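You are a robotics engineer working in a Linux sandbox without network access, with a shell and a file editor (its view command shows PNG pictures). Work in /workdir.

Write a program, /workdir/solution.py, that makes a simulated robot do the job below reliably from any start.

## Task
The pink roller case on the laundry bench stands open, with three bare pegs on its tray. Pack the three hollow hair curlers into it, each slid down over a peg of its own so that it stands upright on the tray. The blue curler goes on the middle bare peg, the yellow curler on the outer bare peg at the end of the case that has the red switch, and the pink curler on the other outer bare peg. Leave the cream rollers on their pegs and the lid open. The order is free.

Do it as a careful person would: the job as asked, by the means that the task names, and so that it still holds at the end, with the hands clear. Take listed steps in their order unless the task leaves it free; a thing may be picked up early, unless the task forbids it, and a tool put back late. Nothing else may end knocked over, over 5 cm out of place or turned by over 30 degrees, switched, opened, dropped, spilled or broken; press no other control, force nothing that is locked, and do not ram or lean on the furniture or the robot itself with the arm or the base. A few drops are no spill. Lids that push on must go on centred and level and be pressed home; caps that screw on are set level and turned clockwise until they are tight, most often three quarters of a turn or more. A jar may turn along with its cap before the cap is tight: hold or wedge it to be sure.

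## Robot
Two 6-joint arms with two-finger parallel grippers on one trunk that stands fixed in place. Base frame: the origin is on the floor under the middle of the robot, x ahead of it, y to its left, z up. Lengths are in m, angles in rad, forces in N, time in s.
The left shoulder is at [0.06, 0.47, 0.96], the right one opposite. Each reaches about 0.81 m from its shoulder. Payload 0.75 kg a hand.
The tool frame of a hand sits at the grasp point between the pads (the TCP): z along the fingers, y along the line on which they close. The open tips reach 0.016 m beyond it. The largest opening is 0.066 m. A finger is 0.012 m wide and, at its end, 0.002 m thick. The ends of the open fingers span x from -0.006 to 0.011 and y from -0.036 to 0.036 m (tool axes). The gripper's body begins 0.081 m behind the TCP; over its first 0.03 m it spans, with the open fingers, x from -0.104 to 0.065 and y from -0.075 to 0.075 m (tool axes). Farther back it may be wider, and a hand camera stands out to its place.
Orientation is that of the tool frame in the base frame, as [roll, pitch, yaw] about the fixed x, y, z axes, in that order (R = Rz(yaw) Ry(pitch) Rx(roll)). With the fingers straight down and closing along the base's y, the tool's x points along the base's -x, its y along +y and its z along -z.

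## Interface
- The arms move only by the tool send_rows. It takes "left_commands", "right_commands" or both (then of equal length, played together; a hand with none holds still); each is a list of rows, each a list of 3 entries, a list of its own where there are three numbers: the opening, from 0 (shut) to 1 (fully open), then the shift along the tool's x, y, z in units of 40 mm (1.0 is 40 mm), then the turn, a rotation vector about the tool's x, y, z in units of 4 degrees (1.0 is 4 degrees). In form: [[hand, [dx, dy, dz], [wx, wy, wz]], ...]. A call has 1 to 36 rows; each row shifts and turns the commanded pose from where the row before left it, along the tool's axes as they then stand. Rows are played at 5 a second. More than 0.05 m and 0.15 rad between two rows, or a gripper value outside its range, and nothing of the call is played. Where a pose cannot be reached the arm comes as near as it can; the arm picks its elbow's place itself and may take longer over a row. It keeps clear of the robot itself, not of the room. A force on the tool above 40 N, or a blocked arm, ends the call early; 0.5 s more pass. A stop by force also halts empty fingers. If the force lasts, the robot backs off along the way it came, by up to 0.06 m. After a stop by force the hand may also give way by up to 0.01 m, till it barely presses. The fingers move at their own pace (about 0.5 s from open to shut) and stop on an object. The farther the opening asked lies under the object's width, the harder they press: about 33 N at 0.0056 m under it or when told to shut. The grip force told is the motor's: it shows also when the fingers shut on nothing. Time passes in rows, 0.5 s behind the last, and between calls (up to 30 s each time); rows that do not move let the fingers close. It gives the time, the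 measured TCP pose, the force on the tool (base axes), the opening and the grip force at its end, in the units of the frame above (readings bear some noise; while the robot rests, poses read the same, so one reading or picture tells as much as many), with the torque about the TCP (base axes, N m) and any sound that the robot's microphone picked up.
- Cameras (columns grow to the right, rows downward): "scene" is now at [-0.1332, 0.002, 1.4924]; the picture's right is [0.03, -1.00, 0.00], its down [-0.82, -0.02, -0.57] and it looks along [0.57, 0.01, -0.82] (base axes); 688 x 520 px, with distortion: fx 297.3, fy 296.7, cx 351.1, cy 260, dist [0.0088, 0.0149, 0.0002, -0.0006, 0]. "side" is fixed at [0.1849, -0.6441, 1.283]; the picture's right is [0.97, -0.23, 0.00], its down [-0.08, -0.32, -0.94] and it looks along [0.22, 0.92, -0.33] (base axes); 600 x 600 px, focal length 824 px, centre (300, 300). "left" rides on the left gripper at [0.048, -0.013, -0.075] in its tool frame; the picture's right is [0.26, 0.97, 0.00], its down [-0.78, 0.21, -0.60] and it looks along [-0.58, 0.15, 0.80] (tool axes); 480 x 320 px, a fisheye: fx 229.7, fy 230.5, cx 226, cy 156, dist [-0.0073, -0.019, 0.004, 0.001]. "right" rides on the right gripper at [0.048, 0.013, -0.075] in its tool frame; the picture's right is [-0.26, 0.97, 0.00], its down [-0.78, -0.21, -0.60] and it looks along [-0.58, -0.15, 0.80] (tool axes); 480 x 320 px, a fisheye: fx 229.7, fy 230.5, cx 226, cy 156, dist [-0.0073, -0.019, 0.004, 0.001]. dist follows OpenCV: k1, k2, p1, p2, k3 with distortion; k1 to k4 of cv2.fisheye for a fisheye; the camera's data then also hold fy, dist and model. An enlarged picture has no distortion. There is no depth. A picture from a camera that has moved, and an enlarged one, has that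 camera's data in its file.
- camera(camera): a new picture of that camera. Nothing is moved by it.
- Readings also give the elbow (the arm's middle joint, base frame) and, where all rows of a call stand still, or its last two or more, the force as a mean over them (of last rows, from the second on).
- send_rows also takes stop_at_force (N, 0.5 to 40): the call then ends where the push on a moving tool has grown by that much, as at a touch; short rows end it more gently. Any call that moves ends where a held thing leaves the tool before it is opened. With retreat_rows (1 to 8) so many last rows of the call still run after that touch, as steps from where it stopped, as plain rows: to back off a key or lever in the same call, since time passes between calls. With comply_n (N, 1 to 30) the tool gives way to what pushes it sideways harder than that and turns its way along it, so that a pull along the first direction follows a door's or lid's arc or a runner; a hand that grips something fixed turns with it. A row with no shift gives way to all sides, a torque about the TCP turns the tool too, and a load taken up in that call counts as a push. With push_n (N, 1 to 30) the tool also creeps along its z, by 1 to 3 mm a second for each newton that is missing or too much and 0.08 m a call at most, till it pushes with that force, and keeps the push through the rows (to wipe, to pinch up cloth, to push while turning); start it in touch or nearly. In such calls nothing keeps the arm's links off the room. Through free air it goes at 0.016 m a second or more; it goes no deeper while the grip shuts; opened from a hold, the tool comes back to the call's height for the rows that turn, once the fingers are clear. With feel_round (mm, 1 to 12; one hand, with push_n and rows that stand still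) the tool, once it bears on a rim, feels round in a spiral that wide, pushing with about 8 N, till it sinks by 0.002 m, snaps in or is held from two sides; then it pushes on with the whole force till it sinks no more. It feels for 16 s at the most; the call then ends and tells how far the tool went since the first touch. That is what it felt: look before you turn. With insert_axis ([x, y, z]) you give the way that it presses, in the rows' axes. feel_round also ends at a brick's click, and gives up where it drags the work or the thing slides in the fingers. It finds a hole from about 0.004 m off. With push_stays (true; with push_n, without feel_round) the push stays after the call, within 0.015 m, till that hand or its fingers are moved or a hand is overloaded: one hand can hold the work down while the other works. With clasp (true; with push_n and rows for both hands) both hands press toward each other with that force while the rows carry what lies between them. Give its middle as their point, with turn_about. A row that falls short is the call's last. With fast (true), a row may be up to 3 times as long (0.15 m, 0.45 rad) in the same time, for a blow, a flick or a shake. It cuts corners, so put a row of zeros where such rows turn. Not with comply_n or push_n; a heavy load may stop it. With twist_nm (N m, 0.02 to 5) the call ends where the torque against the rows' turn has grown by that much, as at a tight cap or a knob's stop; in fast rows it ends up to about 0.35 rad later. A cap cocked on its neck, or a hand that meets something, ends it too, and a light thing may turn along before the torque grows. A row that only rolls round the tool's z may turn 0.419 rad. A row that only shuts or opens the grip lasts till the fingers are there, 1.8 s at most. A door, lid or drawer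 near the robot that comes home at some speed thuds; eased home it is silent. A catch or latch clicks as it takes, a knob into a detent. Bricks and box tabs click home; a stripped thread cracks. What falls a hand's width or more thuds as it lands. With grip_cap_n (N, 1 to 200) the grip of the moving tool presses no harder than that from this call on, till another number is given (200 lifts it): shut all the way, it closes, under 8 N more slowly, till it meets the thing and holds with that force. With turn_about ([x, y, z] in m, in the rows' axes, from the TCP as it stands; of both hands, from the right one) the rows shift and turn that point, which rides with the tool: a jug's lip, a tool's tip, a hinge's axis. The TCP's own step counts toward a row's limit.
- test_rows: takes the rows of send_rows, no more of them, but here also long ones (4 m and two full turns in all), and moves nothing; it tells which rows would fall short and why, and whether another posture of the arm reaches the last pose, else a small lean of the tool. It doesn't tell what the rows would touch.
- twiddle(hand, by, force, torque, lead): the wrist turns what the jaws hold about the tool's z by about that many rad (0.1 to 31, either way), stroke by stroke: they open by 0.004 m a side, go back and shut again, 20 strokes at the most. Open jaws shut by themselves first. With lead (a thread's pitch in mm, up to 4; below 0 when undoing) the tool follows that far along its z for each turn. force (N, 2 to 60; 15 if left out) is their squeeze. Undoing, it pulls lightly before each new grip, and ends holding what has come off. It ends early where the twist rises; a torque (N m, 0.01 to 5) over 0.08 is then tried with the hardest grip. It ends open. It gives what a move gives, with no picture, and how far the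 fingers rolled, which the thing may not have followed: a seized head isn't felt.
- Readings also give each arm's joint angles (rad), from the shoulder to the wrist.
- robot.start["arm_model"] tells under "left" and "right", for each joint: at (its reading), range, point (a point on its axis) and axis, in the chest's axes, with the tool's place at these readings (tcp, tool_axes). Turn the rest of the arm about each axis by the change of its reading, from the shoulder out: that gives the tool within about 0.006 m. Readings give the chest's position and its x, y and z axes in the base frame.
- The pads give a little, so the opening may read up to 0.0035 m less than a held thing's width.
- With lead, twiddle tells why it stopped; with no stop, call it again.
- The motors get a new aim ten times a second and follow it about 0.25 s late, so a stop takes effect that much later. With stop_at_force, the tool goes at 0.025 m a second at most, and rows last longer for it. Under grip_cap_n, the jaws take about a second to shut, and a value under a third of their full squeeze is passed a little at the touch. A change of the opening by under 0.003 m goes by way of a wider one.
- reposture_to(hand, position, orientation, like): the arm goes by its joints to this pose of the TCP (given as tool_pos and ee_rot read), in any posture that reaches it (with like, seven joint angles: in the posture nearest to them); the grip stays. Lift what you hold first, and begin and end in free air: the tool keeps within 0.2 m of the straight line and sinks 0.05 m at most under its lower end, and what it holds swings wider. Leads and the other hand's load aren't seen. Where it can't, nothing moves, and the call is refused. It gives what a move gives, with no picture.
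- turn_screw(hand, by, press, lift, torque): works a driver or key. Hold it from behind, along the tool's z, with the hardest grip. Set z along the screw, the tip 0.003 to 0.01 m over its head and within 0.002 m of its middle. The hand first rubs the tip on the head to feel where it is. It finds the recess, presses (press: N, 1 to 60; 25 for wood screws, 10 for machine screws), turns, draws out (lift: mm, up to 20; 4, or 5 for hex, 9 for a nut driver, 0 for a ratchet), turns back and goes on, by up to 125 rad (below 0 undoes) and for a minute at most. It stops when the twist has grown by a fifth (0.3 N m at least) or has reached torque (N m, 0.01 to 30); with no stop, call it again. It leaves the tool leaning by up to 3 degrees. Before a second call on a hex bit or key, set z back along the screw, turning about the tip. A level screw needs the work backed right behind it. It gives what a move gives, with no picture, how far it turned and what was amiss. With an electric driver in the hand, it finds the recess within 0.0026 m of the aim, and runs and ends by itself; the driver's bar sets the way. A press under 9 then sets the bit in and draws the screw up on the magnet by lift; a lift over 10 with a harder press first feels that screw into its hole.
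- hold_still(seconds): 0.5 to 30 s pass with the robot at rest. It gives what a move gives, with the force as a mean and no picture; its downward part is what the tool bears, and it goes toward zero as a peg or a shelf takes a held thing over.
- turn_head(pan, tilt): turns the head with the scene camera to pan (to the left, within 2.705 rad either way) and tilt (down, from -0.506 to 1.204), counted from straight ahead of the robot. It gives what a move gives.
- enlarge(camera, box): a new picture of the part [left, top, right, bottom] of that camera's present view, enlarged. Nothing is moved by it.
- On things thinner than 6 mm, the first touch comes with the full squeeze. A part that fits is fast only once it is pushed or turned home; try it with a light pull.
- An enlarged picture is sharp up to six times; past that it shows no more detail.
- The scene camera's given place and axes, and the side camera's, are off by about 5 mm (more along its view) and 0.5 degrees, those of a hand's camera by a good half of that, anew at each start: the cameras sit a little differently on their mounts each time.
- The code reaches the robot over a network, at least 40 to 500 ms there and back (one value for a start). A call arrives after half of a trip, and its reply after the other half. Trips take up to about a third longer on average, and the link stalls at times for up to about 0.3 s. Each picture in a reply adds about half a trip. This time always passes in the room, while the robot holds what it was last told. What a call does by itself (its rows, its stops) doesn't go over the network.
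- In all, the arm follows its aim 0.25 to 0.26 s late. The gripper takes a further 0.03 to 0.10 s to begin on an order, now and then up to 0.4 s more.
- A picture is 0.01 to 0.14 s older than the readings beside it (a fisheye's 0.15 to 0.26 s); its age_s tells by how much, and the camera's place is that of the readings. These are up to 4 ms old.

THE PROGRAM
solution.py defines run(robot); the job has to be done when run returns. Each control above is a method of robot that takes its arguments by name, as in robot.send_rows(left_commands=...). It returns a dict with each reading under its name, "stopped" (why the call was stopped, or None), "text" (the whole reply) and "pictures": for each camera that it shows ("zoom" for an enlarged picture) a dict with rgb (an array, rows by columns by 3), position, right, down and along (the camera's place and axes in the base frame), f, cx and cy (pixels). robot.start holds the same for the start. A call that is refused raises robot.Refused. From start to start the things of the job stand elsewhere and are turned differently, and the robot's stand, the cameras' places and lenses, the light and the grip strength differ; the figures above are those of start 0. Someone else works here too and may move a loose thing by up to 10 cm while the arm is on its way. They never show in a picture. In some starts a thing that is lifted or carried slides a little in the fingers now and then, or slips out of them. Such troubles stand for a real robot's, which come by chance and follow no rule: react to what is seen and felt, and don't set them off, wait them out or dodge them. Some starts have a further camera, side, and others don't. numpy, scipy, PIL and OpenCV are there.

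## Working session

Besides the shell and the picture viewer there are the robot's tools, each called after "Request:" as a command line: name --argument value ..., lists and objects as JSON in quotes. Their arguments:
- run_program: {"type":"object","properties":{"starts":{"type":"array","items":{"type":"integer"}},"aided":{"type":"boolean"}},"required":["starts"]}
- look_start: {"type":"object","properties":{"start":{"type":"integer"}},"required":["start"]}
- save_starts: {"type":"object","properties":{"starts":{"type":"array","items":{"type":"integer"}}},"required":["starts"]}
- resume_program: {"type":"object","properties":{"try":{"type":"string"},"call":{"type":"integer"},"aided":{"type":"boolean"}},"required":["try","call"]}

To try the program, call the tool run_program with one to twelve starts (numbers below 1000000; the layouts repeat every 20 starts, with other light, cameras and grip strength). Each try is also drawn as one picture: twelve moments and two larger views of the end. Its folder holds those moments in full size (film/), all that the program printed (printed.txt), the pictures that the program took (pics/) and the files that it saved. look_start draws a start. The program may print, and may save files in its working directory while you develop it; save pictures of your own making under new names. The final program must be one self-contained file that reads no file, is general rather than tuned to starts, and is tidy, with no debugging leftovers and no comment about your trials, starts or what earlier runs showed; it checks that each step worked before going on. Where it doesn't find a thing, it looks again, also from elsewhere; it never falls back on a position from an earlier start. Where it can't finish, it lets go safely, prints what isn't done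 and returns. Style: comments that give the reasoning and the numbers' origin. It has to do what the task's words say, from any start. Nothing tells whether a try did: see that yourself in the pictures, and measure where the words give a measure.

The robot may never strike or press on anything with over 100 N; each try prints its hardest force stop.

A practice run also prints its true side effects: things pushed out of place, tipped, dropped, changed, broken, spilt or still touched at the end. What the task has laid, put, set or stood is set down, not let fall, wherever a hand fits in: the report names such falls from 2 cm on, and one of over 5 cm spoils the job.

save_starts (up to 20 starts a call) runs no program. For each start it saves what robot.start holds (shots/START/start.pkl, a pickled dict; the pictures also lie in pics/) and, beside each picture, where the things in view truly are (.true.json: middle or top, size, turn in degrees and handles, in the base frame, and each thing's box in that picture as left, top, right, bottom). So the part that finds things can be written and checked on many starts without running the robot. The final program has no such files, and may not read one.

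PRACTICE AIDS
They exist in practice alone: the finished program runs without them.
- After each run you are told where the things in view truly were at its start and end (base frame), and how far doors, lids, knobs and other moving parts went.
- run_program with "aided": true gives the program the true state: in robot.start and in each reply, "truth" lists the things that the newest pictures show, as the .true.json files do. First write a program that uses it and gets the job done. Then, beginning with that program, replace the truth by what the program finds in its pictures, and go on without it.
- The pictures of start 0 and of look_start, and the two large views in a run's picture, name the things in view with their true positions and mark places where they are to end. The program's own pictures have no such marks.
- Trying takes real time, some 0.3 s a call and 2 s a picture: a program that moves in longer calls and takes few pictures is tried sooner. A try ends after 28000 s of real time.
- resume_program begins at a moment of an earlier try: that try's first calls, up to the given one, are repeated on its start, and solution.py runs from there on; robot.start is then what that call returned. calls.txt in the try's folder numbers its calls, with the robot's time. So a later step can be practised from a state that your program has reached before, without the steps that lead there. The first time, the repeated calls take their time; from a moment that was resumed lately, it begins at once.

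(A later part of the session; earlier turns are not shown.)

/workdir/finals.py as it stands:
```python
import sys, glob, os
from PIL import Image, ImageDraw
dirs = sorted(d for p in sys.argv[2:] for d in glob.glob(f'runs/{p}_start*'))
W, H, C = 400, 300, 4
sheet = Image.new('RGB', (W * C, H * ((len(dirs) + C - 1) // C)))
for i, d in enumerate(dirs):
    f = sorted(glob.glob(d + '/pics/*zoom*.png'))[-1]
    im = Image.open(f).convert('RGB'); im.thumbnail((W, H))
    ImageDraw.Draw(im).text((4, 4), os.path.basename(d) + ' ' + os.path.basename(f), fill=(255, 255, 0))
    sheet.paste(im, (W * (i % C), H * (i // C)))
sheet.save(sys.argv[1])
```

View /workdir/v/f13.png

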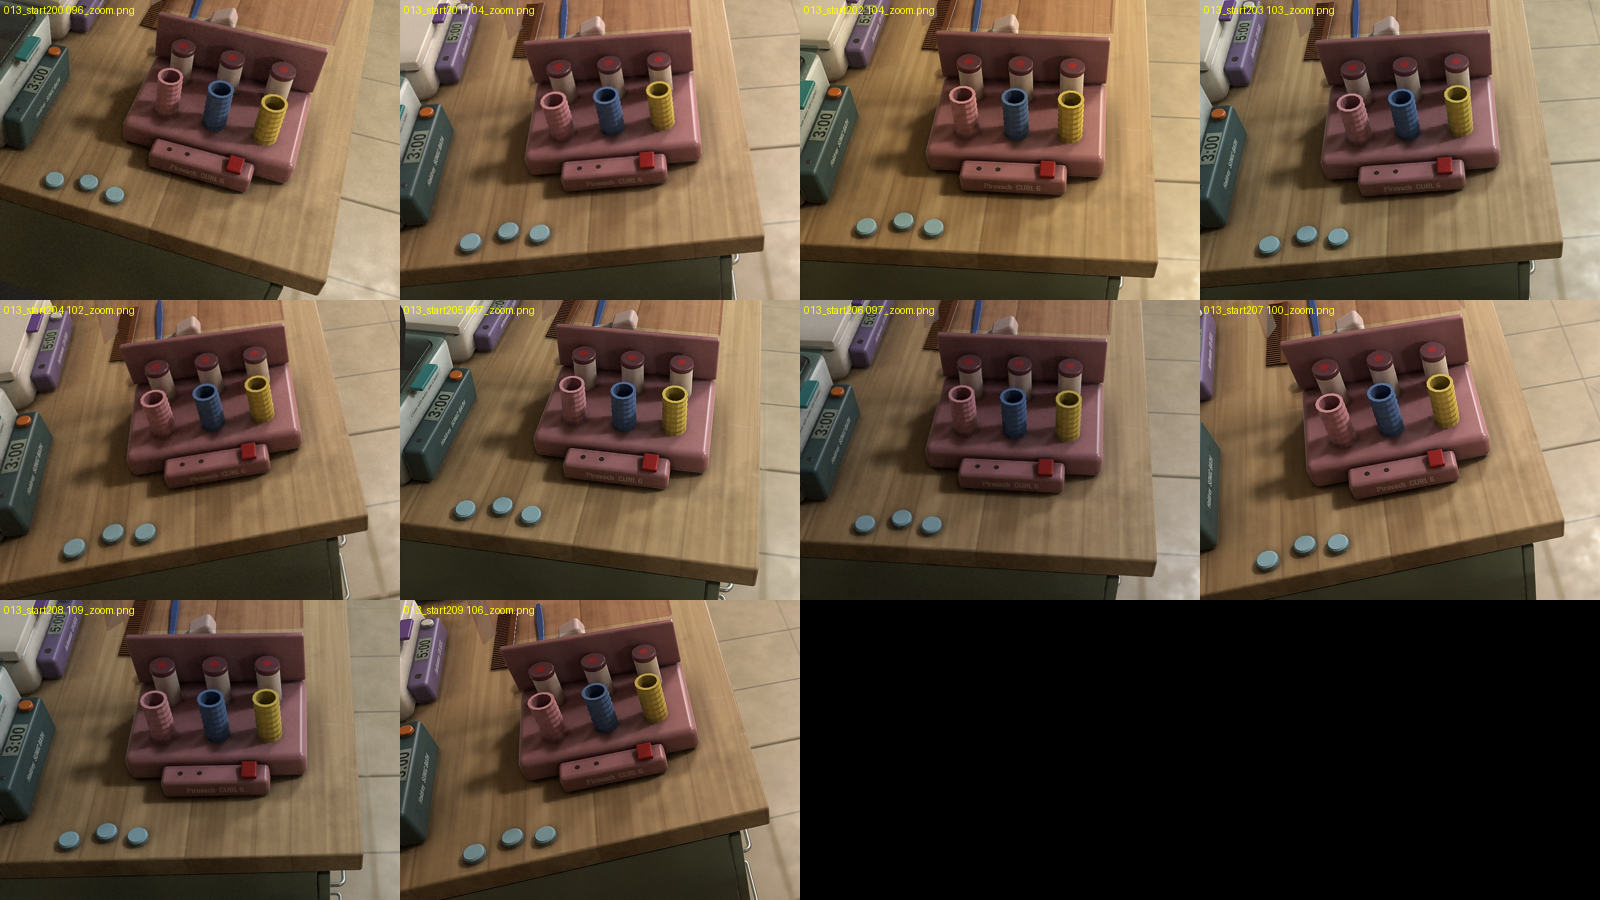

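Request:
run_program --starts '[210,211,212,213,214,215,216,217,218,219]'

```text
start 210: the program ran to its end; ended at 177 s after 87 calls; force stops 0; side effects: none; picture: runs/014_start210/film.png
truly, at the start (base frame, m): hair curler middle [0.345, 0.0, 0.891], turned 67.0 degrees; front left roller peg top [0.474, 0.16, 0.9], turned -90.0 degrees; hair curler middle [0.41, -0.069, 0.891], turned -58.0 degrees; front middle roller peg top [0.474, 0.09, 0.9], turned -90.0 degrees; hair curler middle [0.35, -0.06, 0.891], turned 180.0 degrees; front right roller peg top [0.474, 0.02, 0.9], turned -90.0 degrees; ultrasonic cleaning tablet middle [0.332, 0.185, 0.864], turned 180.0 degrees; ultrasonic cleaning tablet middle [0.34, 0.225, 0.864], turned 180.0 degrees; ultrasonic cleaning tablet middle [0.328, 0.27, 0.864], turned 180.0 degrees; roller set switch middle [0.414, 0.045, 0.894], turned to -0.0 degrees (shut 0.0, open 20.0); heated roller middle [0.546, 0.16, 0.929], turned -90.0 degrees; heated roller set middle [0.494, 0.09, 0.917], turned -90.0 degrees; heated roller middle [0.546, 0.09, 0.929], turned -90.0 degrees; ultrasonic cleaner start button middle [0.51, 0.344, 0.923], slid to -0.0 (shut 0.0, open 0.003); heated roller middle [0.546, 0.02, 0.929], turned -90.0 degrees; roller set lid middle [0.618, 0.09, 1.077], turned to 115.0 degrees (shut 0.0, open 115.0)
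truly, at the end (base frame, m): hair curler middle [0.473, 0.159, 0.931], turned 77.0 degrees; front left roller peg top [0.474, 0.16, 0.9], turned -90.0 degrees; hair curler middle [0.477, 0.09, 0.931], turned -5.0 degrees; front middle roller peg top [0.474, 0.09, 0.9], turned -90.0 degrees; hair curler middle [0.474, 0.019, 0.931], turned -180.0 degrees; front right roller peg top [0.474, 0.02, 0.9], turned -90.0 degrees; ultrasonic cleaner lid middle [0.45, 0.428, 0.97], turned to -0.0 degrees (shut 0.0, open 105.0); ultrasonic cleaner middle [0.45, 0.415, 0.912], turned 0.0 degrees; ultrasonic cleaner start button middle [0.51, 0.344, 0.923], slid to -0.0 (shut 0.0, open 0.003); ultrasonic cleaning tablet middle [0.328, 0.27, 0.864], turned 180.0 degrees; ultrasonic cleaning tablet middle [0.34, 0.225, 0.864], turned 180.0 degrees; ultrasonic cleaning tablet middle [0.332, 0.185, 0.864], turned 180.0 degrees; ultrasonic cleaner plug middle [0.41, 0.687, 1.0], turned 0.0 degrees; heated roller middle [0.546, 0.16, 0.929], turned -90.0 degrees; ultrasonic cleaner cord middle [0.418, 0.615, 0.885]; heated roller middle [0.546, 0.09, 0.929], turned -90.0 degrees
truly, parts that move: roller set switch turns from 0 (shut) to 20 (open) degrees: -0 at the start, -0 to -0 on the way, -0 at the end; ultrasonic cleaner start button slides from 0 (shut) to 3 (open) mm: -0 at the start, -0 to -0 on the way, -0 at the end; roller set lid turns from 0 (shut) to 115 (open) degrees: 115 at the start, 115 to 115 on the way, 115 at the end; ultrasonic cleaner lid turns from 0 (shut) to 105 (open) degrees: -0 at the start, -0 to -0 on the way, -0 at the end; peg drawer slides from 0 (shut) to 320 (open) mm: 0 at the start, 0 to 0 on the way, 0 at the end
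The blue curler stands on its peg.
The yellow curler stands on its peg.
The pink curler stands on its peg.

start 211: the program ran to its end; ended at 159 s after 81 calls; force stops 0; side effects: none; picture: runs/014_start211/film.png
truly, at the start (base frame, m): hair curler middle [0.351, 0.065, 0.891], turned 153.0 degrees; front left roller peg top [0.474, 0.21, 0.9], turned -90.0 degrees; hair curler middle [0.412, -0.024, 0.891], turned -12.0 degrees; front middle roller peg top [0.474, 0.14, 0.9], turned -90.0 degrees; hair curler middle [0.344, -0.015, 0.891], turned -133.0 degrees; front right roller peg top [0.474, 0.07, 0.9], turned -90.0 degrees; ultrasonic cleaning tablet middle [0.332, 0.235, 0.864], turned 180.0 degrees; ultrasonic cleaning tablet middle [0.34, 0.275, 0.864], turned 180.0 degrees; roller set switch middle [0.414, 0.095, 0.894], turned to -0.0 degrees (shut 0.0, open 20.0); ultrasonic cleaning tablet middle [0.328, 0.32, 0.864], turned 180.0 degrees; heated roller middle [0.546, 0.21, 0.929], turned -90.0 degrees; heated roller middle [0.546, 0.14, 0.929], turned -90.0 degrees; heated roller set middle [0.494, 0.14, 0.917], turned -90.0 degrees; roller set lid middle [0.618, 0.14, 1.077], turned to 115.0 degrees (shut 0.0, open 115.0); heated roller middle [0.546, 0.07, 0.929], turned -90.0 degrees; ultrasonic cleaner lid middle [0.45, 0.478, 0.97], turned to -0.0 degrees (shut 0.0, open 105.0)
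truly, at the end (base frame, m): hair curler middle [0.473, 0.211, 0.931], turned 152.0 degrees; front left roller peg top [0.474, 0.21, 0.9], turned -90.0 degrees; hair curler middle [0.476, 0.141, 0.931], turned 18.0 degrees; front middle roller peg top [0.474, 0.14, 0.9], turned -90.0 degrees; hair curler middle [0.475, 0.071, 0.931], turned -134.0 degrees; front right roller peg top [0.474, 0.07, 0.9], turned -90.0 degrees; ultrasonic cleaner lid middle [0.45, 0.478, 0.97], turned to -0.0 degrees (shut 0.0, open 105.0); ultrasonic cleaning tablet middle [0.328, 0.32, 0.864], turned 180.0 degrees; ultrasonic cleaning tablet middle [0.34, 0.275, 0.864], turned 180.0 degrees; ultrasonic cleaner start button middle [0.51, 0.394, 0.923], slid to -0.0 (shut 0.0, open 0.003); ultrasonic cleaner middle [0.45, 0.465, 0.912], turned 0.0 degrees; ultrasonic cleaning tablet middle [0.332, 0.235, 0.864], turned 180.0 degrees; heated roller middle [0.546, 0.21, 0.929], turned -90.0 degrees; roller set switch middle [0.414, 0.095, 0.894], turned to -0.0 degrees (shut 0.0, open 20.0); heated roller middle [0.546, 0.14, 0.929], turned -90.0 degrees; roller set lid middle [0.618, 0.14, 1.077], turned to 115.0 degrees (shut 0.0, open 115.0)
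truly, parts that move: roller set switch turns from 0 (shut) to 20 (open) degrees: -0 at the start, -0 to -0 on the way, -0 at the end; roller set lid turns from 0 (shut) to 115 (open) degrees: 115 at the start, 115 to 115 on the way, 115 at the end; ultrasonic cleaner lid turns from 0 (shut) to 105 (open) degrees: -0 at the start, -0 to -0 on the way, -0 at the end; ultrasonic cleaner start button slides from 0 (shut) to 3 (open) mm: -0 at the start, -0 to -0 on the way, -0 at the end; peg drawer slides from 0 (shut) to 320 (open) mm: 0 at the start, 0 to 0 on the way, 0 at the end
The blue curler stands on its peg.
The yellow curler stands on its peg.
The pink curler stands on its peg.

start 212: the program ran to its end; ended at 155 s after 79 calls; force stops 0; side effects: none; picture: runs/014_start212/film.png
truly, at the start (base frame, m): hair curler middle [0.411, 0.053, 0.891], turned 85.0 degrees; front left roller peg top [0.524, 0.21, 0.9], turned -90.0 degrees; hair curler middle [0.481, -0.027, 0.891], turned -150.0 degrees; front middle roller peg top [0.524, 0.14, 0.9], turned -90.0 degrees; hair curler middle [0.414, 0.001, 0.891], turned -170.0 degrees; front right roller peg top [0.524, 0.07, 0.9], turned -90.0 degrees; ultrasonic cleaning tablet middle [0.382, 0.235, 0.864], turned 180.0 degrees; roller set switch middle [0.464, 0.095, 0.894], turned to -0.0 degrees (shut 0.0, open 20.0); ultrasonic cleaning tablet middle [0.39, 0.275, 0.864], turned 180.0 degrees; ultrasonic cleaning tablet middle [0.378, 0.32, 0.864], turned 180.0 degrees; heated roller set middle [0.544, 0.14, 0.917], turned -90.0 degrees; heated roller middle [0.596, 0.14, 0.929], turned -90.0 degrees; heated roller middle [0.596, 0.21, 0.929], turned -90.0 degrees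; heated roller middle [0.596, 0.07, 0.929], turned -90.0 degrees; roller set lid middle [0.668, 0.14, 1.077], turned to 115.0 degrees (shut 0.0, open 115.0); ultrasonic cleaner start button middle [0.56, 0.394, 0.923], slid to -0.0 (shut 0.0, open 0.003)
truly, at the end (base frame, m): hair curler middle [0.525, 0.208, 0.931], turned 104.0 degrees; front left roller peg top [0.524, 0.21, 0.9], turned -90.0 degrees; hair curler middle [0.527, 0.14, 0.931], turned -122.0 degrees; front middle roller peg top [0.524, 0.14, 0.9], turned -90.0 degrees; hair curler middle [0.524, 0.069, 0.931], turned -160.0 degrees; front right roller peg top [0.524, 0.07, 0.9], turned -90.0 degrees; ultrasonic cleaner lid middle [0.5, 0.478, 0.97], turned to -0.0 degrees (shut 0.0, open 105.0); ultrasonic cleaning tablet middle [0.378, 0.32, 0.864], turned 180.0 degrees; ultrasonic cleaning tablet middle [0.39, 0.275, 0.864], turned 180.0 degrees; ultrasonic cleaning tablet middle [0.382, 0.235, 0.864], turned 180.0 degrees; ultrasonic cleaner middle [0.5, 0.465, 0.912], turned 0.0 degrees; ultrasonic cleaner start button middle [0.56, 0.394, 0.923], slid to -0.0 (shut 0.0, open 0.003); heated roller middle [0.596, 0.21, 0.929], turned -90.0 degrees; roller set switch middle [0.464, 0.095, 0.894], turned to -0.0 degrees (shut 0.0, open 20.0); heated roller middle [0.596, 0.14, 0.929], turned -90.0 degrees; heated roller set middle [0.544, 0.14, 0.917], turned -90.0 degrees
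truly, parts that move: roller set switch turns from 0 (shut) to 20 (open) degrees: -0 at the start, -0 to -0 on the way, -0 at the end; roller set lid turns from 0 (shut) to 115 (open) degrees: 115 at the start, 115 to 115 on the way, 115 at the end; ultrasonic cleaner start button slides from 0 (shut) to 3 (open) mm: -0 at the start, -0 to -0 on the way, -0 at the end; ultrasonic cleaner lid turns from 0 (shut) to 105 (open) degrees: -0 at the start, -0 to -0 on the way, -0 at the end; peg drawer slides from 0 (shut) to 320 (open) mm: 0 at the start, 0 to 0 on the way, 0 at the end
The blue curler stands on its peg.
The yellow curler stands on its peg.
The pink curler stands on its peg.

start 213: the program ran to its end; ended at 167 s after 80 calls; force stops 0; side effects: none; picture: runs/014_start213/film.png
truly, at the start (base frame, m): hair curler middle [0.342, 0.054, 0.891], turned 40.0 degrees; front left roller peg top [0.474, 0.16, 0.9], turned -90.0 degrees; hair curler middle [0.451, -0.072, 0.891], turned 67.0 degrees; front middle roller peg top [0.474, 0.09, 0.9], turned -90.0 degrees; hair curler middle [0.387, -0.067, 0.891], turned -72.0 degrees; front right roller peg top [0.474, 0.02, 0.9], turned -90.0 degrees; ultrasonic cleaning tablet middle [0.34, 0.225, 0.864], turned 180.0 degrees; ultrasonic cleaning tablet middle [0.332, 0.185, 0.864], turned 180.0 degrees; ultrasonic cleaning tablet middle [0.328, 0.27, 0.864], turned 180.0 degrees; heated roller middle [0.546, 0.16, 0.929], turned -90.0 degrees; ultrasonic cleaner start button middle [0.51, 0.344, 0.923], slid to -0.0 (shut 0.0, open 0.003); ultrasonic cleaner lid middle [0.45, 0.428, 0.97], turned to -0.0 degrees (shut 0.0, open 105.0); roller set switch middle [0.414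, 0.045, 0.894], turned to -0.0 degrees (shut 0.0, open 20.0); heated roller middle [0.546, 0.09, 0.929], turned -90.0 degrees; heated roller set middle [0.494, 0.09, 0.917], turned -90.0 degrees; ultrasonic cleaner middle [0.45, 0.415, 0.912], turned 0.0 degrees
truly, at the end (base frame, m): hair curler middle [0.473, 0.16, 0.931], turned 86.0 degrees; front left roller peg top [0.474, 0.16, 0.9], turned -90.0 degrees; hair curler middle [0.475, 0.092, 0.931], turned -14.0 degrees; front middle roller peg top [0.474, 0.09, 0.9], turned -90.0 degrees; hair curler middle [0.476, 0.022, 0.931], turned -73.0 degrees; front right roller peg top [0.474, 0.02, 0.9], turned -90.0 degrees; ultrasonic cleaner lid middle [0.45, 0.428, 0.97], turned to -0.0 degrees (shut 0.0, open 105.0); ultrasonic cleaner middle [0.45, 0.415, 0.912], turned 0.0 degrees; ultrasonic cleaner start button middle [0.51, 0.344, 0.923], slid to -0.0 (shut 0.0, open 0.003); ultrasonic cleaning tablet middle [0.328, 0.27, 0.864], turned 180.0 degrees; ultrasonic cleaning tablet middle [0.34, 0.225, 0.864], turned 180.0 degrees; ultrasonic cleaning tablet middle [0.332, 0.185, 0.864], turned 180.0 degrees; ultrasonic cleaner plug middle [0.41, 0.687, 1.0], turned 0.0 degrees; heated roller middle [0.546, 0.16, 0.929], turned -90.0 degrees; ultrasonic cleaner cord middle [0.418, 0.615, 0.885]; heated roller middle [0.546, 0.09, 0.929], turned -90.0 degrees
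truly, parts that move: ultrasonic cleaner start button slides from 0 (shut) to 3 (open) mm: -0 at the start, -0 to -0 on the way, -0 at the end; ultrasonic cleaner lid turns from 0 (shut) to 105 (open) degrees: -0 at the start, -0 to -0 on the way, -0 at the end; roller set switch turns from 0 (shut) to 20 (open) degrees: -0 at the start, -0 to -0 on the way, -0 at the end; roller set lid turns from 0 (shut) to 115 (open) degrees: 115 at the start, 115 to 115 on the way, 115 at the end; peg drawer slides from 0 (shut) to 320 (open) mm: 0 at the start, 0 to 0 on the way, 0 at the end
The blue curler stands on its peg.
The yellow curler stands on its peg.
The pink curler stands on its peg.

start 214: the program ran to its end; ended at 151 s after 78 calls; force stops 0; side effects: none; picture: runs/014_start214/film.png
truly, at the start (base frame, m): hair curler middle [0.352, 0.058, 0.891], turned 126.0 degrees; front left roller peg top [0.474, 0.16, 0.9], turned -90.0 degrees; hair curler middle [0.456, -0.066, 0.891], turned -116.0 degrees; front middle roller peg top [0.474, 0.09, 0.9], turned -90.0 degrees; hair curler middle [0.342, -0.077, 0.891], turned 99.0 degrees; front right roller peg top [0.474, 0.02, 0.9], turned -90.0 degrees; ultrasonic cleaning tablet middle [0.332, 0.185, 0.864], turned -180.0 degrees; ultrasonic cleaning tablet middle [0.34, 0.225, 0.864], turned -180.0 degrees; roller set switch middle [0.414, 0.045, 0.894], turned to -0.0 degrees (shut 0.0, open 20.0); ultrasonic cleaning tablet middle [0.328, 0.27, 0.864], turned -180.0 degrees; heated roller set middle [0.494, 0.09, 0.917], turned -90.0 degrees; heated roller middle [0.546, 0.09, 0.929], turned -90.0 degrees; heated roller middle [0.546, 0.16, 0.929], turned -90.0 degrees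; heated roller middle [0.546, 0.02, 0.929], turned -90.0 degrees; roller set lid middle [0.618, 0.09, 1.077], turned to 115.0 degrees (shut 0.0, open 115.0); ultrasonic cleaner start button middle [0.51, 0.344, 0.923], slid to -0.0 (shut 0.0, open 0.003)
truly, at the end (base frame, m): hair curler middle [0.475, 0.159, 0.931], turned 116.0 degrees; front left roller peg top [0.474, 0.16, 0.9], turned -90.0 degrees; hair curler middle [0.472, 0.091, 0.931], turned -130.0 degrees; front middle roller peg top [0.474, 0.09, 0.9], turned -90.0 degrees; hair curler middle [0.475, 0.02, 0.931], turned 105.0 degrees; front right roller peg top [0.474, 0.02, 0.9], turned -90.0 degrees; ultrasonic cleaner lid middle [0.45, 0.428, 0.97], turned to -0.0 degrees (shut 0.0, open 105.0); ultrasonic cleaner middle [0.45, 0.415, 0.912], turned 0.0 degrees; ultrasonic cleaner start button middle [0.51, 0.344, 0.923], slid to -0.0 (shut 0.0, open 0.003); ultrasonic cleaning tablet middle [0.328, 0.27, 0.864], turned -180.0 degrees; ultrasonic cleaning tablet middle [0.34, 0.225, 0.864], turned -180.0 degrees; ultrasonic cleaning tablet middle [0.332, 0.185, 0.864], turned -180.0 degrees; heated roller middle [0.546, 0.16, 0.929], turned -90.0 degrees; ultrasonic cleaner plug middle [0.41, 0.687, 1.0], turned 0.0 degrees; ultrasonic cleaner cord middle [0.418, 0.615, 0.885]; heated roller middle [0.546, 0.09, 0.929], turned -90.0 degrees
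truly, parts that move: roller set switch turns from 0 (shut) to 20 (open) degrees: -0 at the start, -0 to -0 on the way, -0 at the end; roller set lid turns from 0 (shut) to 115 (open) degrees: 115 at the start, 115 to 115 on the way, 115 at the end; ultrasonic cleaner start button slides from 0 (shut) to 3 (open) mm: -0 at the start, -0 to -0 on the way, -0 at the end; ultrasonic cleaner lid turns from 0 (shut) to 105 (open) degrees: -0 at the start, -0 to -0 on the way, -0 at the end; peg drawer slides from 0 (shut) to 320 (open) mm: 0 at the start, 0 to 0 on the way, 0 at the end
The blue curler stands on its peg.
The yellow curler stands on its peg.
The pink curler stands on its peg.

start 215: the program ran to its end; ended at 142 s after 76 calls; force stops 0; side effects: none; picture: runs/014_start215/film.png
truly, at the start (base frame, m): hair curler middle [0.362, 0.065, 0.891], turned 158.0 degrees; front left roller peg top [0.474, 0.16, 0.9], turned -90.0 degrees; hair curler middle [0.432, -0.071, 0.891], turned -124.0 degrees; front middle roller peg top [0.474, 0.09, 0.9], turned -90.0 degrees; hair curler middle [0.357, -0.02, 0.891], turned 76.0 degrees; front right roller peg top [0.474, 0.02, 0.9], turned -90.0 degrees; ultrasonic cleaning tablet middle [0.34, 0.225, 0.864], turned -180.0 degrees; ultrasonic cleaning tablet middle [0.332, 0.185, 0.864], turned -180.0 degrees; ultrasonic cleaning tablet middle [0.328, 0.27, 0.864], turned -180.0 degrees; heated roller middle [0.546, 0.16, 0.929], turned -90.0 degrees; ultrasonic cleaner start button middle [0.51, 0.344, 0.923], slid to -0.0 (shut 0.0, open 0.003); ultrasonic cleaner lid middle [0.45, 0.428, 0.97], turned to -0.0 degrees (shut 0.0, open 105.0); roller set switch middle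 [0.414, 0.045, 0.894], turned to -0.0 degrees (shut 0.0, open 20.0); heated roller middle [0.546, 0.09, 0.929], turned -90.0 degrees; heated roller set middle [0.494, 0.09, 0.917], turned -90.0 degrees; ultrasonic cleaner middle [0.45, 0.415, 0.912], turned 0.0 degrees
truly, at the end (base frame, m): hair curler middle [0.475, 0.157, 0.931], turned 140.0 degrees; front left roller peg top [0.474, 0.16, 0.9], turned -90.0 degrees; hair curler middle [0.474, 0.088, 0.931], turned -97.0 degrees; front middle roller peg top [0.474, 0.09, 0.9], turned -90.0 degrees; hair curler middle [0.476, 0.021, 0.931], turned 55.0 degrees; front right roller peg top [0.474, 0.02, 0.9], turned -90.0 degrees; ultrasonic cleaner lid middle [0.45, 0.428, 0.97], turned to -0.0 degrees (shut 0.0, open 105.0); ultrasonic cleaner middle [0.45, 0.415, 0.912], turned 0.0 degrees; ultrasonic cleaner start button middle [0.51, 0.344, 0.923], slid to -0.0 (shut 0.0, open 0.003); ultrasonic cleaning tablet middle [0.328, 0.27, 0.864], turned -180.0 degrees; ultrasonic cleaning tablet middle [0.34, 0.225, 0.864], turned -180.0 degrees; ultrasonic cleaning tablet middle [0.332, 0.185, 0.864], turned -180.0 degrees; ultrasonic cleaner plug middle [0.41, 0.687, 1.0], turned 0.0 degrees; heated roller middle [0.546, 0.16, 0.929], turned -90.0 degrees; ultrasonic cleaner cord middle [0.418, 0.615, 0.885]; heated roller middle [0.546, 0.09, 0.929], turned -90.0 degrees
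truly, parts that move: ultrasonic cleaner start button slides from 0 (shut) to 3 (open) mm: -0 at the start, -0 to -0 on the way, -0 at the end; ultrasonic cleaner lid turns from 0 (shut) to 105 (open) degrees: -0 at the start, -0 to -0 on the way, -0 at the end; roller set switch turns from 0 (shut) to 20 (open) degrees: -0 at the start, -0 to -0 on the way, -0 at the end; roller set lid turns from 0 (shut) to 115 (open) degrees: 115 at the start, 115 to 115 on the way, 115 at the end; peg drawer slides from 0 (shut) to 320 (open) mm: 0 at the start, 0 to 0 on the way, 0 at the end
The blue curler stands on its peg.
The yellow curler stands on its peg.
The pink curler stands on its peg.

start 216: the program ran to its end; ended at 163 s after 81 calls; force stops 0; side effects: none; picture: runs/014_start216/film.png
truly, at the start (base frame, m): hair curler middle [0.354, -0.004, 0.891], turned 45.0 degrees; front left roller peg top [0.474, 0.11, 0.9], turned -90.0 degrees; hair curler middle [0.435, -0.13, 0.891], turned 71.0 degrees; front middle roller peg top [0.474, 0.04, 0.9], turned -90.0 degrees; hair curler middle [0.345, -0.121, 0.891], turned 40.0 degrees; front right roller peg top [0.474, -0.03, 0.9], turned -90.0 degrees; roller set switch middle [0.414, -0.005, 0.894], turned to -0.0 degrees (shut 0.0, open 20.0); ultrasonic cleaning tablet middle [0.332, 0.135, 0.864], turned 180.0 degrees; ultrasonic cleaning tablet middle [0.34, 0.175, 0.864], turned 180.0 degrees; ultrasonic cleaning tablet middle [0.328, 0.22, 0.864], turned 180.0 degrees; heated roller middle [0.546, -0.03, 0.929], turned -90.0 degrees; heated roller middle [0.546, 0.11, 0.929], turned -90.0 degrees; heated roller set middle [0.494, 0.04, 0.917], turned -90.0 degrees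; heated roller middle [0.546, 0.04, 0.929], turned -90.0 degrees; ultrasonic cleaner lid middle [0.45, 0.378, 0.97], turned to -0.0 degrees (shut 0.0, open 105.0); ultrasonic cleaner start button middle [0.51, 0.294, 0.923], slid to -0.0 (shut 0.0, open 0.003)
truly, at the end (base frame, m): hair curler middle [0.473, 0.108, 0.931], turned 11.0 degrees; front left roller peg top [0.474, 0.11, 0.9], turned -90.0 degrees; hair curler middle [0.474, 0.041, 0.931], turned 50.0 degrees; front middle roller peg top [0.474, 0.04, 0.9], turned -90.0 degrees; hair curler middle [0.476, -0.03, 0.931], turned 39.0 degrees; front right roller peg top [0.474, -0.03, 0.9], turned -90.0 degrees; ultrasonic cleaner lid middle [0.45, 0.378, 0.97], turned to -0.0 degrees (shut 0.0, open 105.0); ultrasonic cleaner middle [0.45, 0.365, 0.912], turned 0.0 degrees; ultrasonic cleaner start button middle [0.51, 0.294, 0.923], slid to -0.0 (shut 0.0, open 0.003); ultrasonic cleaning tablet middle [0.328, 0.22, 0.864], turned 180.0 degrees; ultrasonic cleaner plug middle [0.41, 0.637, 1.0], turned 0.0 degrees; ultrasonic cleaning tablet middle [0.34, 0.175, 0.864], turned 180.0 degrees; ultrasonic cleaner cord middle [0.418, 0.565, 0.885]; ultrasonic cleaning tablet middle [0.332, 0.135, 0.864], turned 180.0 degrees; heated roller middle [0.546, 0.11, 0.929], turned -90.0 degrees; lens cloth middle [0.587, 0.581, 0.863], its own corners [[0.647, 0.624, 0.864], [0.548, 0.637, 0.864], [0.528, 0.54, 0.864], [0.627, 0.527, 0.863]], 100% lying open
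truly, parts that move: roller set switch turns from 0 (shut) to 20 (open) degrees: -0 at the start, -0 to -0 on the way, -0 at the end; ultrasonic cleaner lid turns from 0 (shut) to 105 (open) degrees: -0 at the start, -0 to -0 on the way, -0 at the end; ultrasonic cleaner start button slides from 0 (shut) to 3 (open) mm: -0 at the start, -0 to -0 on the way, -0 at the end; roller set lid turns from 0 (shut) to 115 (open) degrees: 115 at the start, 115 to 115 on the way, 115 at the end; peg drawer slides from 0 (shut) to 320 (open) mm: 0 at the start, 0 to 0 on the way, 0 at the end
The blue curler stands on its peg.
The yellow curler stands on its peg.
The pink curler stands on its peg.

start 217: the program ran to its end; ended at 157 s after 86 calls; force stops 0; side effects: none; picture: runs/014_start217/film.png
truly, at the start (base frame, m): hair curler middle [0.36, 0.009, 0.891], turned -4.0 degrees; front left roller peg top [0.474, 0.16, 0.9], turned -90.0 degrees; hair curler middle [0.455, -0.072, 0.891], turned -104.0 degrees; front middle roller peg top [0.474, 0.09, 0.9], turned -90.0 degrees; hair curler middle [0.359, -0.053, 0.891], turned -125.0 degrees; front right roller peg top [0.474, 0.02, 0.9], turned -90.0 degrees; ultrasonic cleaning tablet middle [0.332, 0.185, 0.864], turned -180.0 degrees; ultrasonic cleaning tablet middle [0.34, 0.225, 0.864], turned -180.0 degrees; roller set switch middle [0.414, 0.045, 0.894], turned to -0.0 degrees (shut 0.0, open 20.0); ultrasonic cleaning tablet middle [0.328, 0.27, 0.864], turned -180.0 degrees; heated roller middle [0.546, 0.16, 0.929], turned -90.0 degrees; heated roller set middle [0.494, 0.09, 0.917], turned -90.0 degrees; heated roller middle [0.546, 0.09, 0.929], turned -90.0 degrees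; heated roller middle [0.546, 0.02, 0.929], turned -90.0 degrees; ultrasonic cleaner start button middle [0.51, 0.344, 0.923], slid to -0.0 (shut 0.0, open 0.003); roller set lid middle [0.618, 0.09, 1.077], turned to 115.0 degrees (shut 0.0, open 115.0)
truly, at the end (base frame, m): hair curler middle [0.475, 0.159, 0.931], turned -24.0 degrees; front left roller peg top [0.474, 0.16, 0.9], turned -90.0 degrees; hair curler middle [0.475, 0.091, 0.931], turned -135.0 degrees; front middle roller peg top [0.474, 0.09, 0.9], turned -90.0 degrees; hair curler middle [0.477, 0.022, 0.931], turned -133.0 degrees; front right roller peg top [0.474, 0.02, 0.9], turned -90.0 degrees; ultrasonic cleaner lid middle [0.45, 0.428, 0.97], turned to -0.0 degrees (shut 0.0, open 105.0); ultrasonic cleaner middle [0.45, 0.415, 0.912], turned 0.0 degrees; ultrasonic cleaner start button middle [0.51, 0.344, 0.923], slid to -0.0 (shut 0.0, open 0.003); ultrasonic cleaning tablet middle [0.328, 0.27, 0.864], turned -180.0 degrees; ultrasonic cleaning tablet middle [0.34, 0.225, 0.864], turned -180.0 degrees; ultrasonic cleaning tablet middle [0.332, 0.185, 0.864], turned -180.0 degrees; ultrasonic cleaner plug middle [0.41, 0.687, 1.0], turned 0.0 degrees; heated roller middle [0.546, 0.16, 0.929], turned -90.0 degrees; ultrasonic cleaner cord middle [0.418, 0.615, 0.885]; heated roller middle [0.546, 0.09, 0.929], turned -90.0 degrees
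truly, parts that move: roller set switch turns from 0 (shut) to 20 (open) degrees: -0 at the start, -0 to -0 on the way, -0 at the end; ultrasonic cleaner start button slides from 0 (shut) to 3 (open) mm: -0 at the start, -0 to -0 on the way, -0 at the end; roller set lid turns from 0 (shut) to 115 (open) degrees: 115 at the start, 115 to 115 on the way, 115 at the end; ultrasonic cleaner lid turns from 0 (shut) to 105 (open) degrees: -0 at the start, -0 to -0 on the way, -0 at the end; peg drawer slides from 0 (shut) to 320 (open) mm: 0 at the start, 0 to 0 on the way, 0 at the end
The blue curler stands on its peg.
The yellow curler stands on its peg.
The pink curler stands on its peg.

start 218: the program ran to its end; ended at 148 s after 77 calls; force stops 0; side effects: none; picture: runs/014_start218/film.png
truly, at the start (base frame, m): hair curler middle [0.352, 0.086, 0.891], turned -74.0 degrees; front left roller peg top [0.474, 0.21, 0.9], turned -90.0 degrees; hair curler middle [0.432, -0.02, 0.891], turned -68.0 degrees; front middle roller peg top [0.474, 0.14, 0.9], turned -90.0 degrees; hair curler middle [0.363, -0.03, 0.891], turned -72.0 degrees; front right roller peg top [0.474, 0.07, 0.9], turned -90.0 degrees; ultrasonic cleaning tablet middle [0.332, 0.235, 0.864], turned 180.0 degrees; ultrasonic cleaning tablet middle [0.34, 0.275, 0.864], turned 180.0 degrees; roller set switch middle [0.414, 0.095, 0.894], turned to -0.0 degrees (shut 0.0, open 20.0); ultrasonic cleaning tablet middle [0.328, 0.32, 0.864], turned 180.0 degrees; heated roller middle [0.546, 0.21, 0.929], turned -90.0 degrees; heated roller middle [0.546, 0.14, 0.929], turned -90.0 degrees; heated roller set middle [0.494, 0.14, 0.917], turned -90.0 degrees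; heated roller middle [0.546, 0.07, 0.929], turned -90.0 degrees; roller set lid middle [0.618, 0.14, 1.077], turned to 115.0 degrees (shut 0.0, open 115.0); ultrasonic cleaner start button middle [0.51, 0.394, 0.923], slid to -0.0 (shut 0.0, open 0.003)
truly, at the end (base frame, m): hair curler middle [0.474, 0.21, 0.931], turned -92.0 degrees; front left roller peg top [0.474, 0.21, 0.9], turned -90.0 degrees; hair curler middle [0.475, 0.14, 0.931], turned -40.0 degrees; front middle roller peg top [0.474, 0.14, 0.9], turned -90.0 degrees; hair curler middle [0.474, 0.07, 0.931], turned 1.0 degrees; front right roller peg top [0.474, 0.07, 0.9], turned -90.0 degrees; ultrasonic cleaner lid middle [0.45, 0.478, 0.97], turned to -0.0 degrees (shut 0.0, open 105.0); ultrasonic cleaning tablet middle [0.328, 0.32, 0.864], turned 180.0 degrees; ultrasonic cleaner start button middle [0.51, 0.394, 0.923], slid to -0.0 (shut 0.0, open 0.003); ultrasonic cleaning tablet middle [0.34, 0.275, 0.864], turned 180.0 degrees; ultrasonic cleaner middle [0.45, 0.465, 0.912], turned 0.0 degrees; ultrasonic cleaning tablet middle [0.332, 0.235, 0.864], turned 180.0 degrees; heated roller middle [0.546, 0.21, 0.929], turned -90.0 degrees; roller set switch middle [0.414, 0.095, 0.894], turned to -0.0 degrees (shut 0.0, open 20.0); heated roller middle [0.546, 0.14, 0.929], turned -90.0 degrees; roller set lid middle [0.618, 0.14, 1.077], turned to 115.0 degrees (shut 0.0, open 115.0)
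truly, parts that move: roller set switch turns from 0 (shut) to 20 (open) degrees: -0 at the start, -0 to -0 on the way, -0 at the end; roller set lid turns from 0 (shut) to 115 (open) degrees: 115 at the start, 115 to 115 on the way, 115 at the end; ultrasonic cleaner start button slides from 0 (shut) to 3 (open) mm: -0 at the start, -0 to -0 on the way, -0 at the end; ultrasonic cleaner lid turns from 0 (shut) to 105 (open) degrees: -0 at the start, -0 to -0 on the way, -0 at the end; peg drawer slides from 0 (shut) to 320 (open) mm: 0 at the start, 0 to 0 on the way, 0 at the end
The blue curler stands on its peg.
The yellow curler stands on its peg.
The pink curler stands on its peg.

start 219: the program ran to its end; ended at 170 s after 76 calls; force stops 0; side effects: none; picture: runs/014_start219/film.png
truly, at the start (base frame, m): hair curler middle [0.348, 0.007, 0.891], turned 56.0 degrees; front left roller peg top [0.474, 0.11, 0.9], turned -90.0 degrees; hair curler middle [0.413, -0.117, 0.891], turned 170.0 degrees; front middle roller peg top [0.474, 0.04, 0.9], turned -90.0 degrees; hair curler middle [0.353, -0.088, 0.891], turned 178.0 degrees; front right roller peg top [0.474, -0.03, 0.9], turned -90.0 degrees; ultrasonic cleaning tablet middle [0.332, 0.135, 0.864], turned -180.0 degrees; ultrasonic cleaning tablet middle [0.34, 0.175, 0.864], turned -180.0 degrees; ultrasonic cleaning tablet middle [0.328, 0.22, 0.864], turned -180.0 degrees; roller set switch middle [0.414, -0.005, 0.894], turned to -0.0 degrees (shut 0.0, open 20.0); heated roller middle [0.546, 0.11, 0.929], turned -90.0 degrees; heated roller set middle [0.494, 0.04, 0.917], turned -90.0 degrees; heated roller middle [0.546, 0.04, 0.929], turned -90.0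 degrees; heated roller middle [0.546, -0.03, 0.929], turned -90.0 degrees; ultrasonic cleaner start button middle [0.51, 0.294, 0.923], slid to -0.0 (shut 0.0, open 0.003); ultrasonic cleaner lid middle [0.45, 0.378, 0.97], turned to -0.0 degrees (shut 0.0, open 105.0)
truly, at the end (base frame, m): hair curler middle [0.475, 0.109, 0.931], turned 56.0 degrees; front left roller peg top [0.474, 0.11, 0.9], turned -90.0 degrees; hair curler middle [0.476, 0.042, 0.931], turned 117.0 degrees; front middle roller peg top [0.474, 0.04, 0.9], turned -90.0 degrees; hair curler middle [0.475, -0.028, 0.931], turned 174.0 degrees; front right roller peg top [0.474, -0.03, 0.9], turned -90.0 degrees; ultrasonic cleaner lid middle [0.45, 0.378, 0.97], turned to -0.0 degrees (shut 0.0, open 105.0); ultrasonic cleaner middle [0.45, 0.365, 0.912], turned 0.0 degrees; ultrasonic cleaner start button middle [0.51, 0.294, 0.923], slid to -0.0 (shut 0.0, open 0.003); ultrasonic cleaning tablet middle [0.328, 0.22, 0.864], turned -180.0 degrees; ultrasonic cleaner plug middle [0.41, 0.637, 1.0], turned 0.0 degrees; ultrasonic cleaning tablet middle [0.34, 0.175, 0.864], turned -180.0 degrees; ultrasonic cleaner cord middle [0.418, 0.565, 0.885]; ultrasonic cleaning tablet middle [0.332, 0.135, 0.864], turned -180.0 degrees; heated roller middle [0.546, 0.11, 0.929], turned -90.0 degrees; lens cloth middle [0.587, 0.581, 0.863], its own corners [[0.647, 0.625, 0.864], [0.548, 0.637, 0.864], [0.528, 0.54, 0.864], [0.626, 0.528, 0.863]], 100% lying open
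truly, parts that move: roller set switch turns from 0 (shut) to 20 (open) degrees: -0 at the start, -0 to -0 on the way, -0 at the end; ultrasonic cleaner start button slides from 0 (shut) to 3 (open) mm: -0 at the start, -0 to -0 on the way, -0 at the end; ultrasonic cleaner lid turns from 0 (shut) to 105 (open) degrees: -0 at the start, -0 to -0 on the way, -0 at the end; roller set lid turns from 0 (shut) to 115 (open) degrees: 115 at the start, 115 to 115 on the way, 115 at the end; peg drawer slides from 0 (shut) to 320 (open) mm: 0 at the start, 0 to 0 on the way, 0 at the end
The blue curler stands on its peg.
The yellow curler stands on its peg.
The pink curler stands on its peg.
```

```bash
cd /workdir && md5sum solution.py && python3 finals.py v/f14.png 014 && cat runs/01[34]_start*/printed.txt | sort | uniq -c && head -12 runs/014_start210/calls.txt | cut -c1-200
```

```text
db5a9fb2753a5640fdcb6d9fae4191e6  solution.py
     20 The blue curler stands on its peg.
     20 The pink curler stands on its peg.
     20 The yellow curler stands on its peg.
1 2.9 s send_rows
2 6.3 s send_rows
3 6.6 s camera
4 7.0 s enlarge
5 7.8 s enlarge
6 19.3 s send_rows
7 21.1 s send_rows
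8 21.4 s camera
9 25.1 s send_rows
10 25.3 s camera
11 27.8 s send_rows
12 30.1 s send_rows
```

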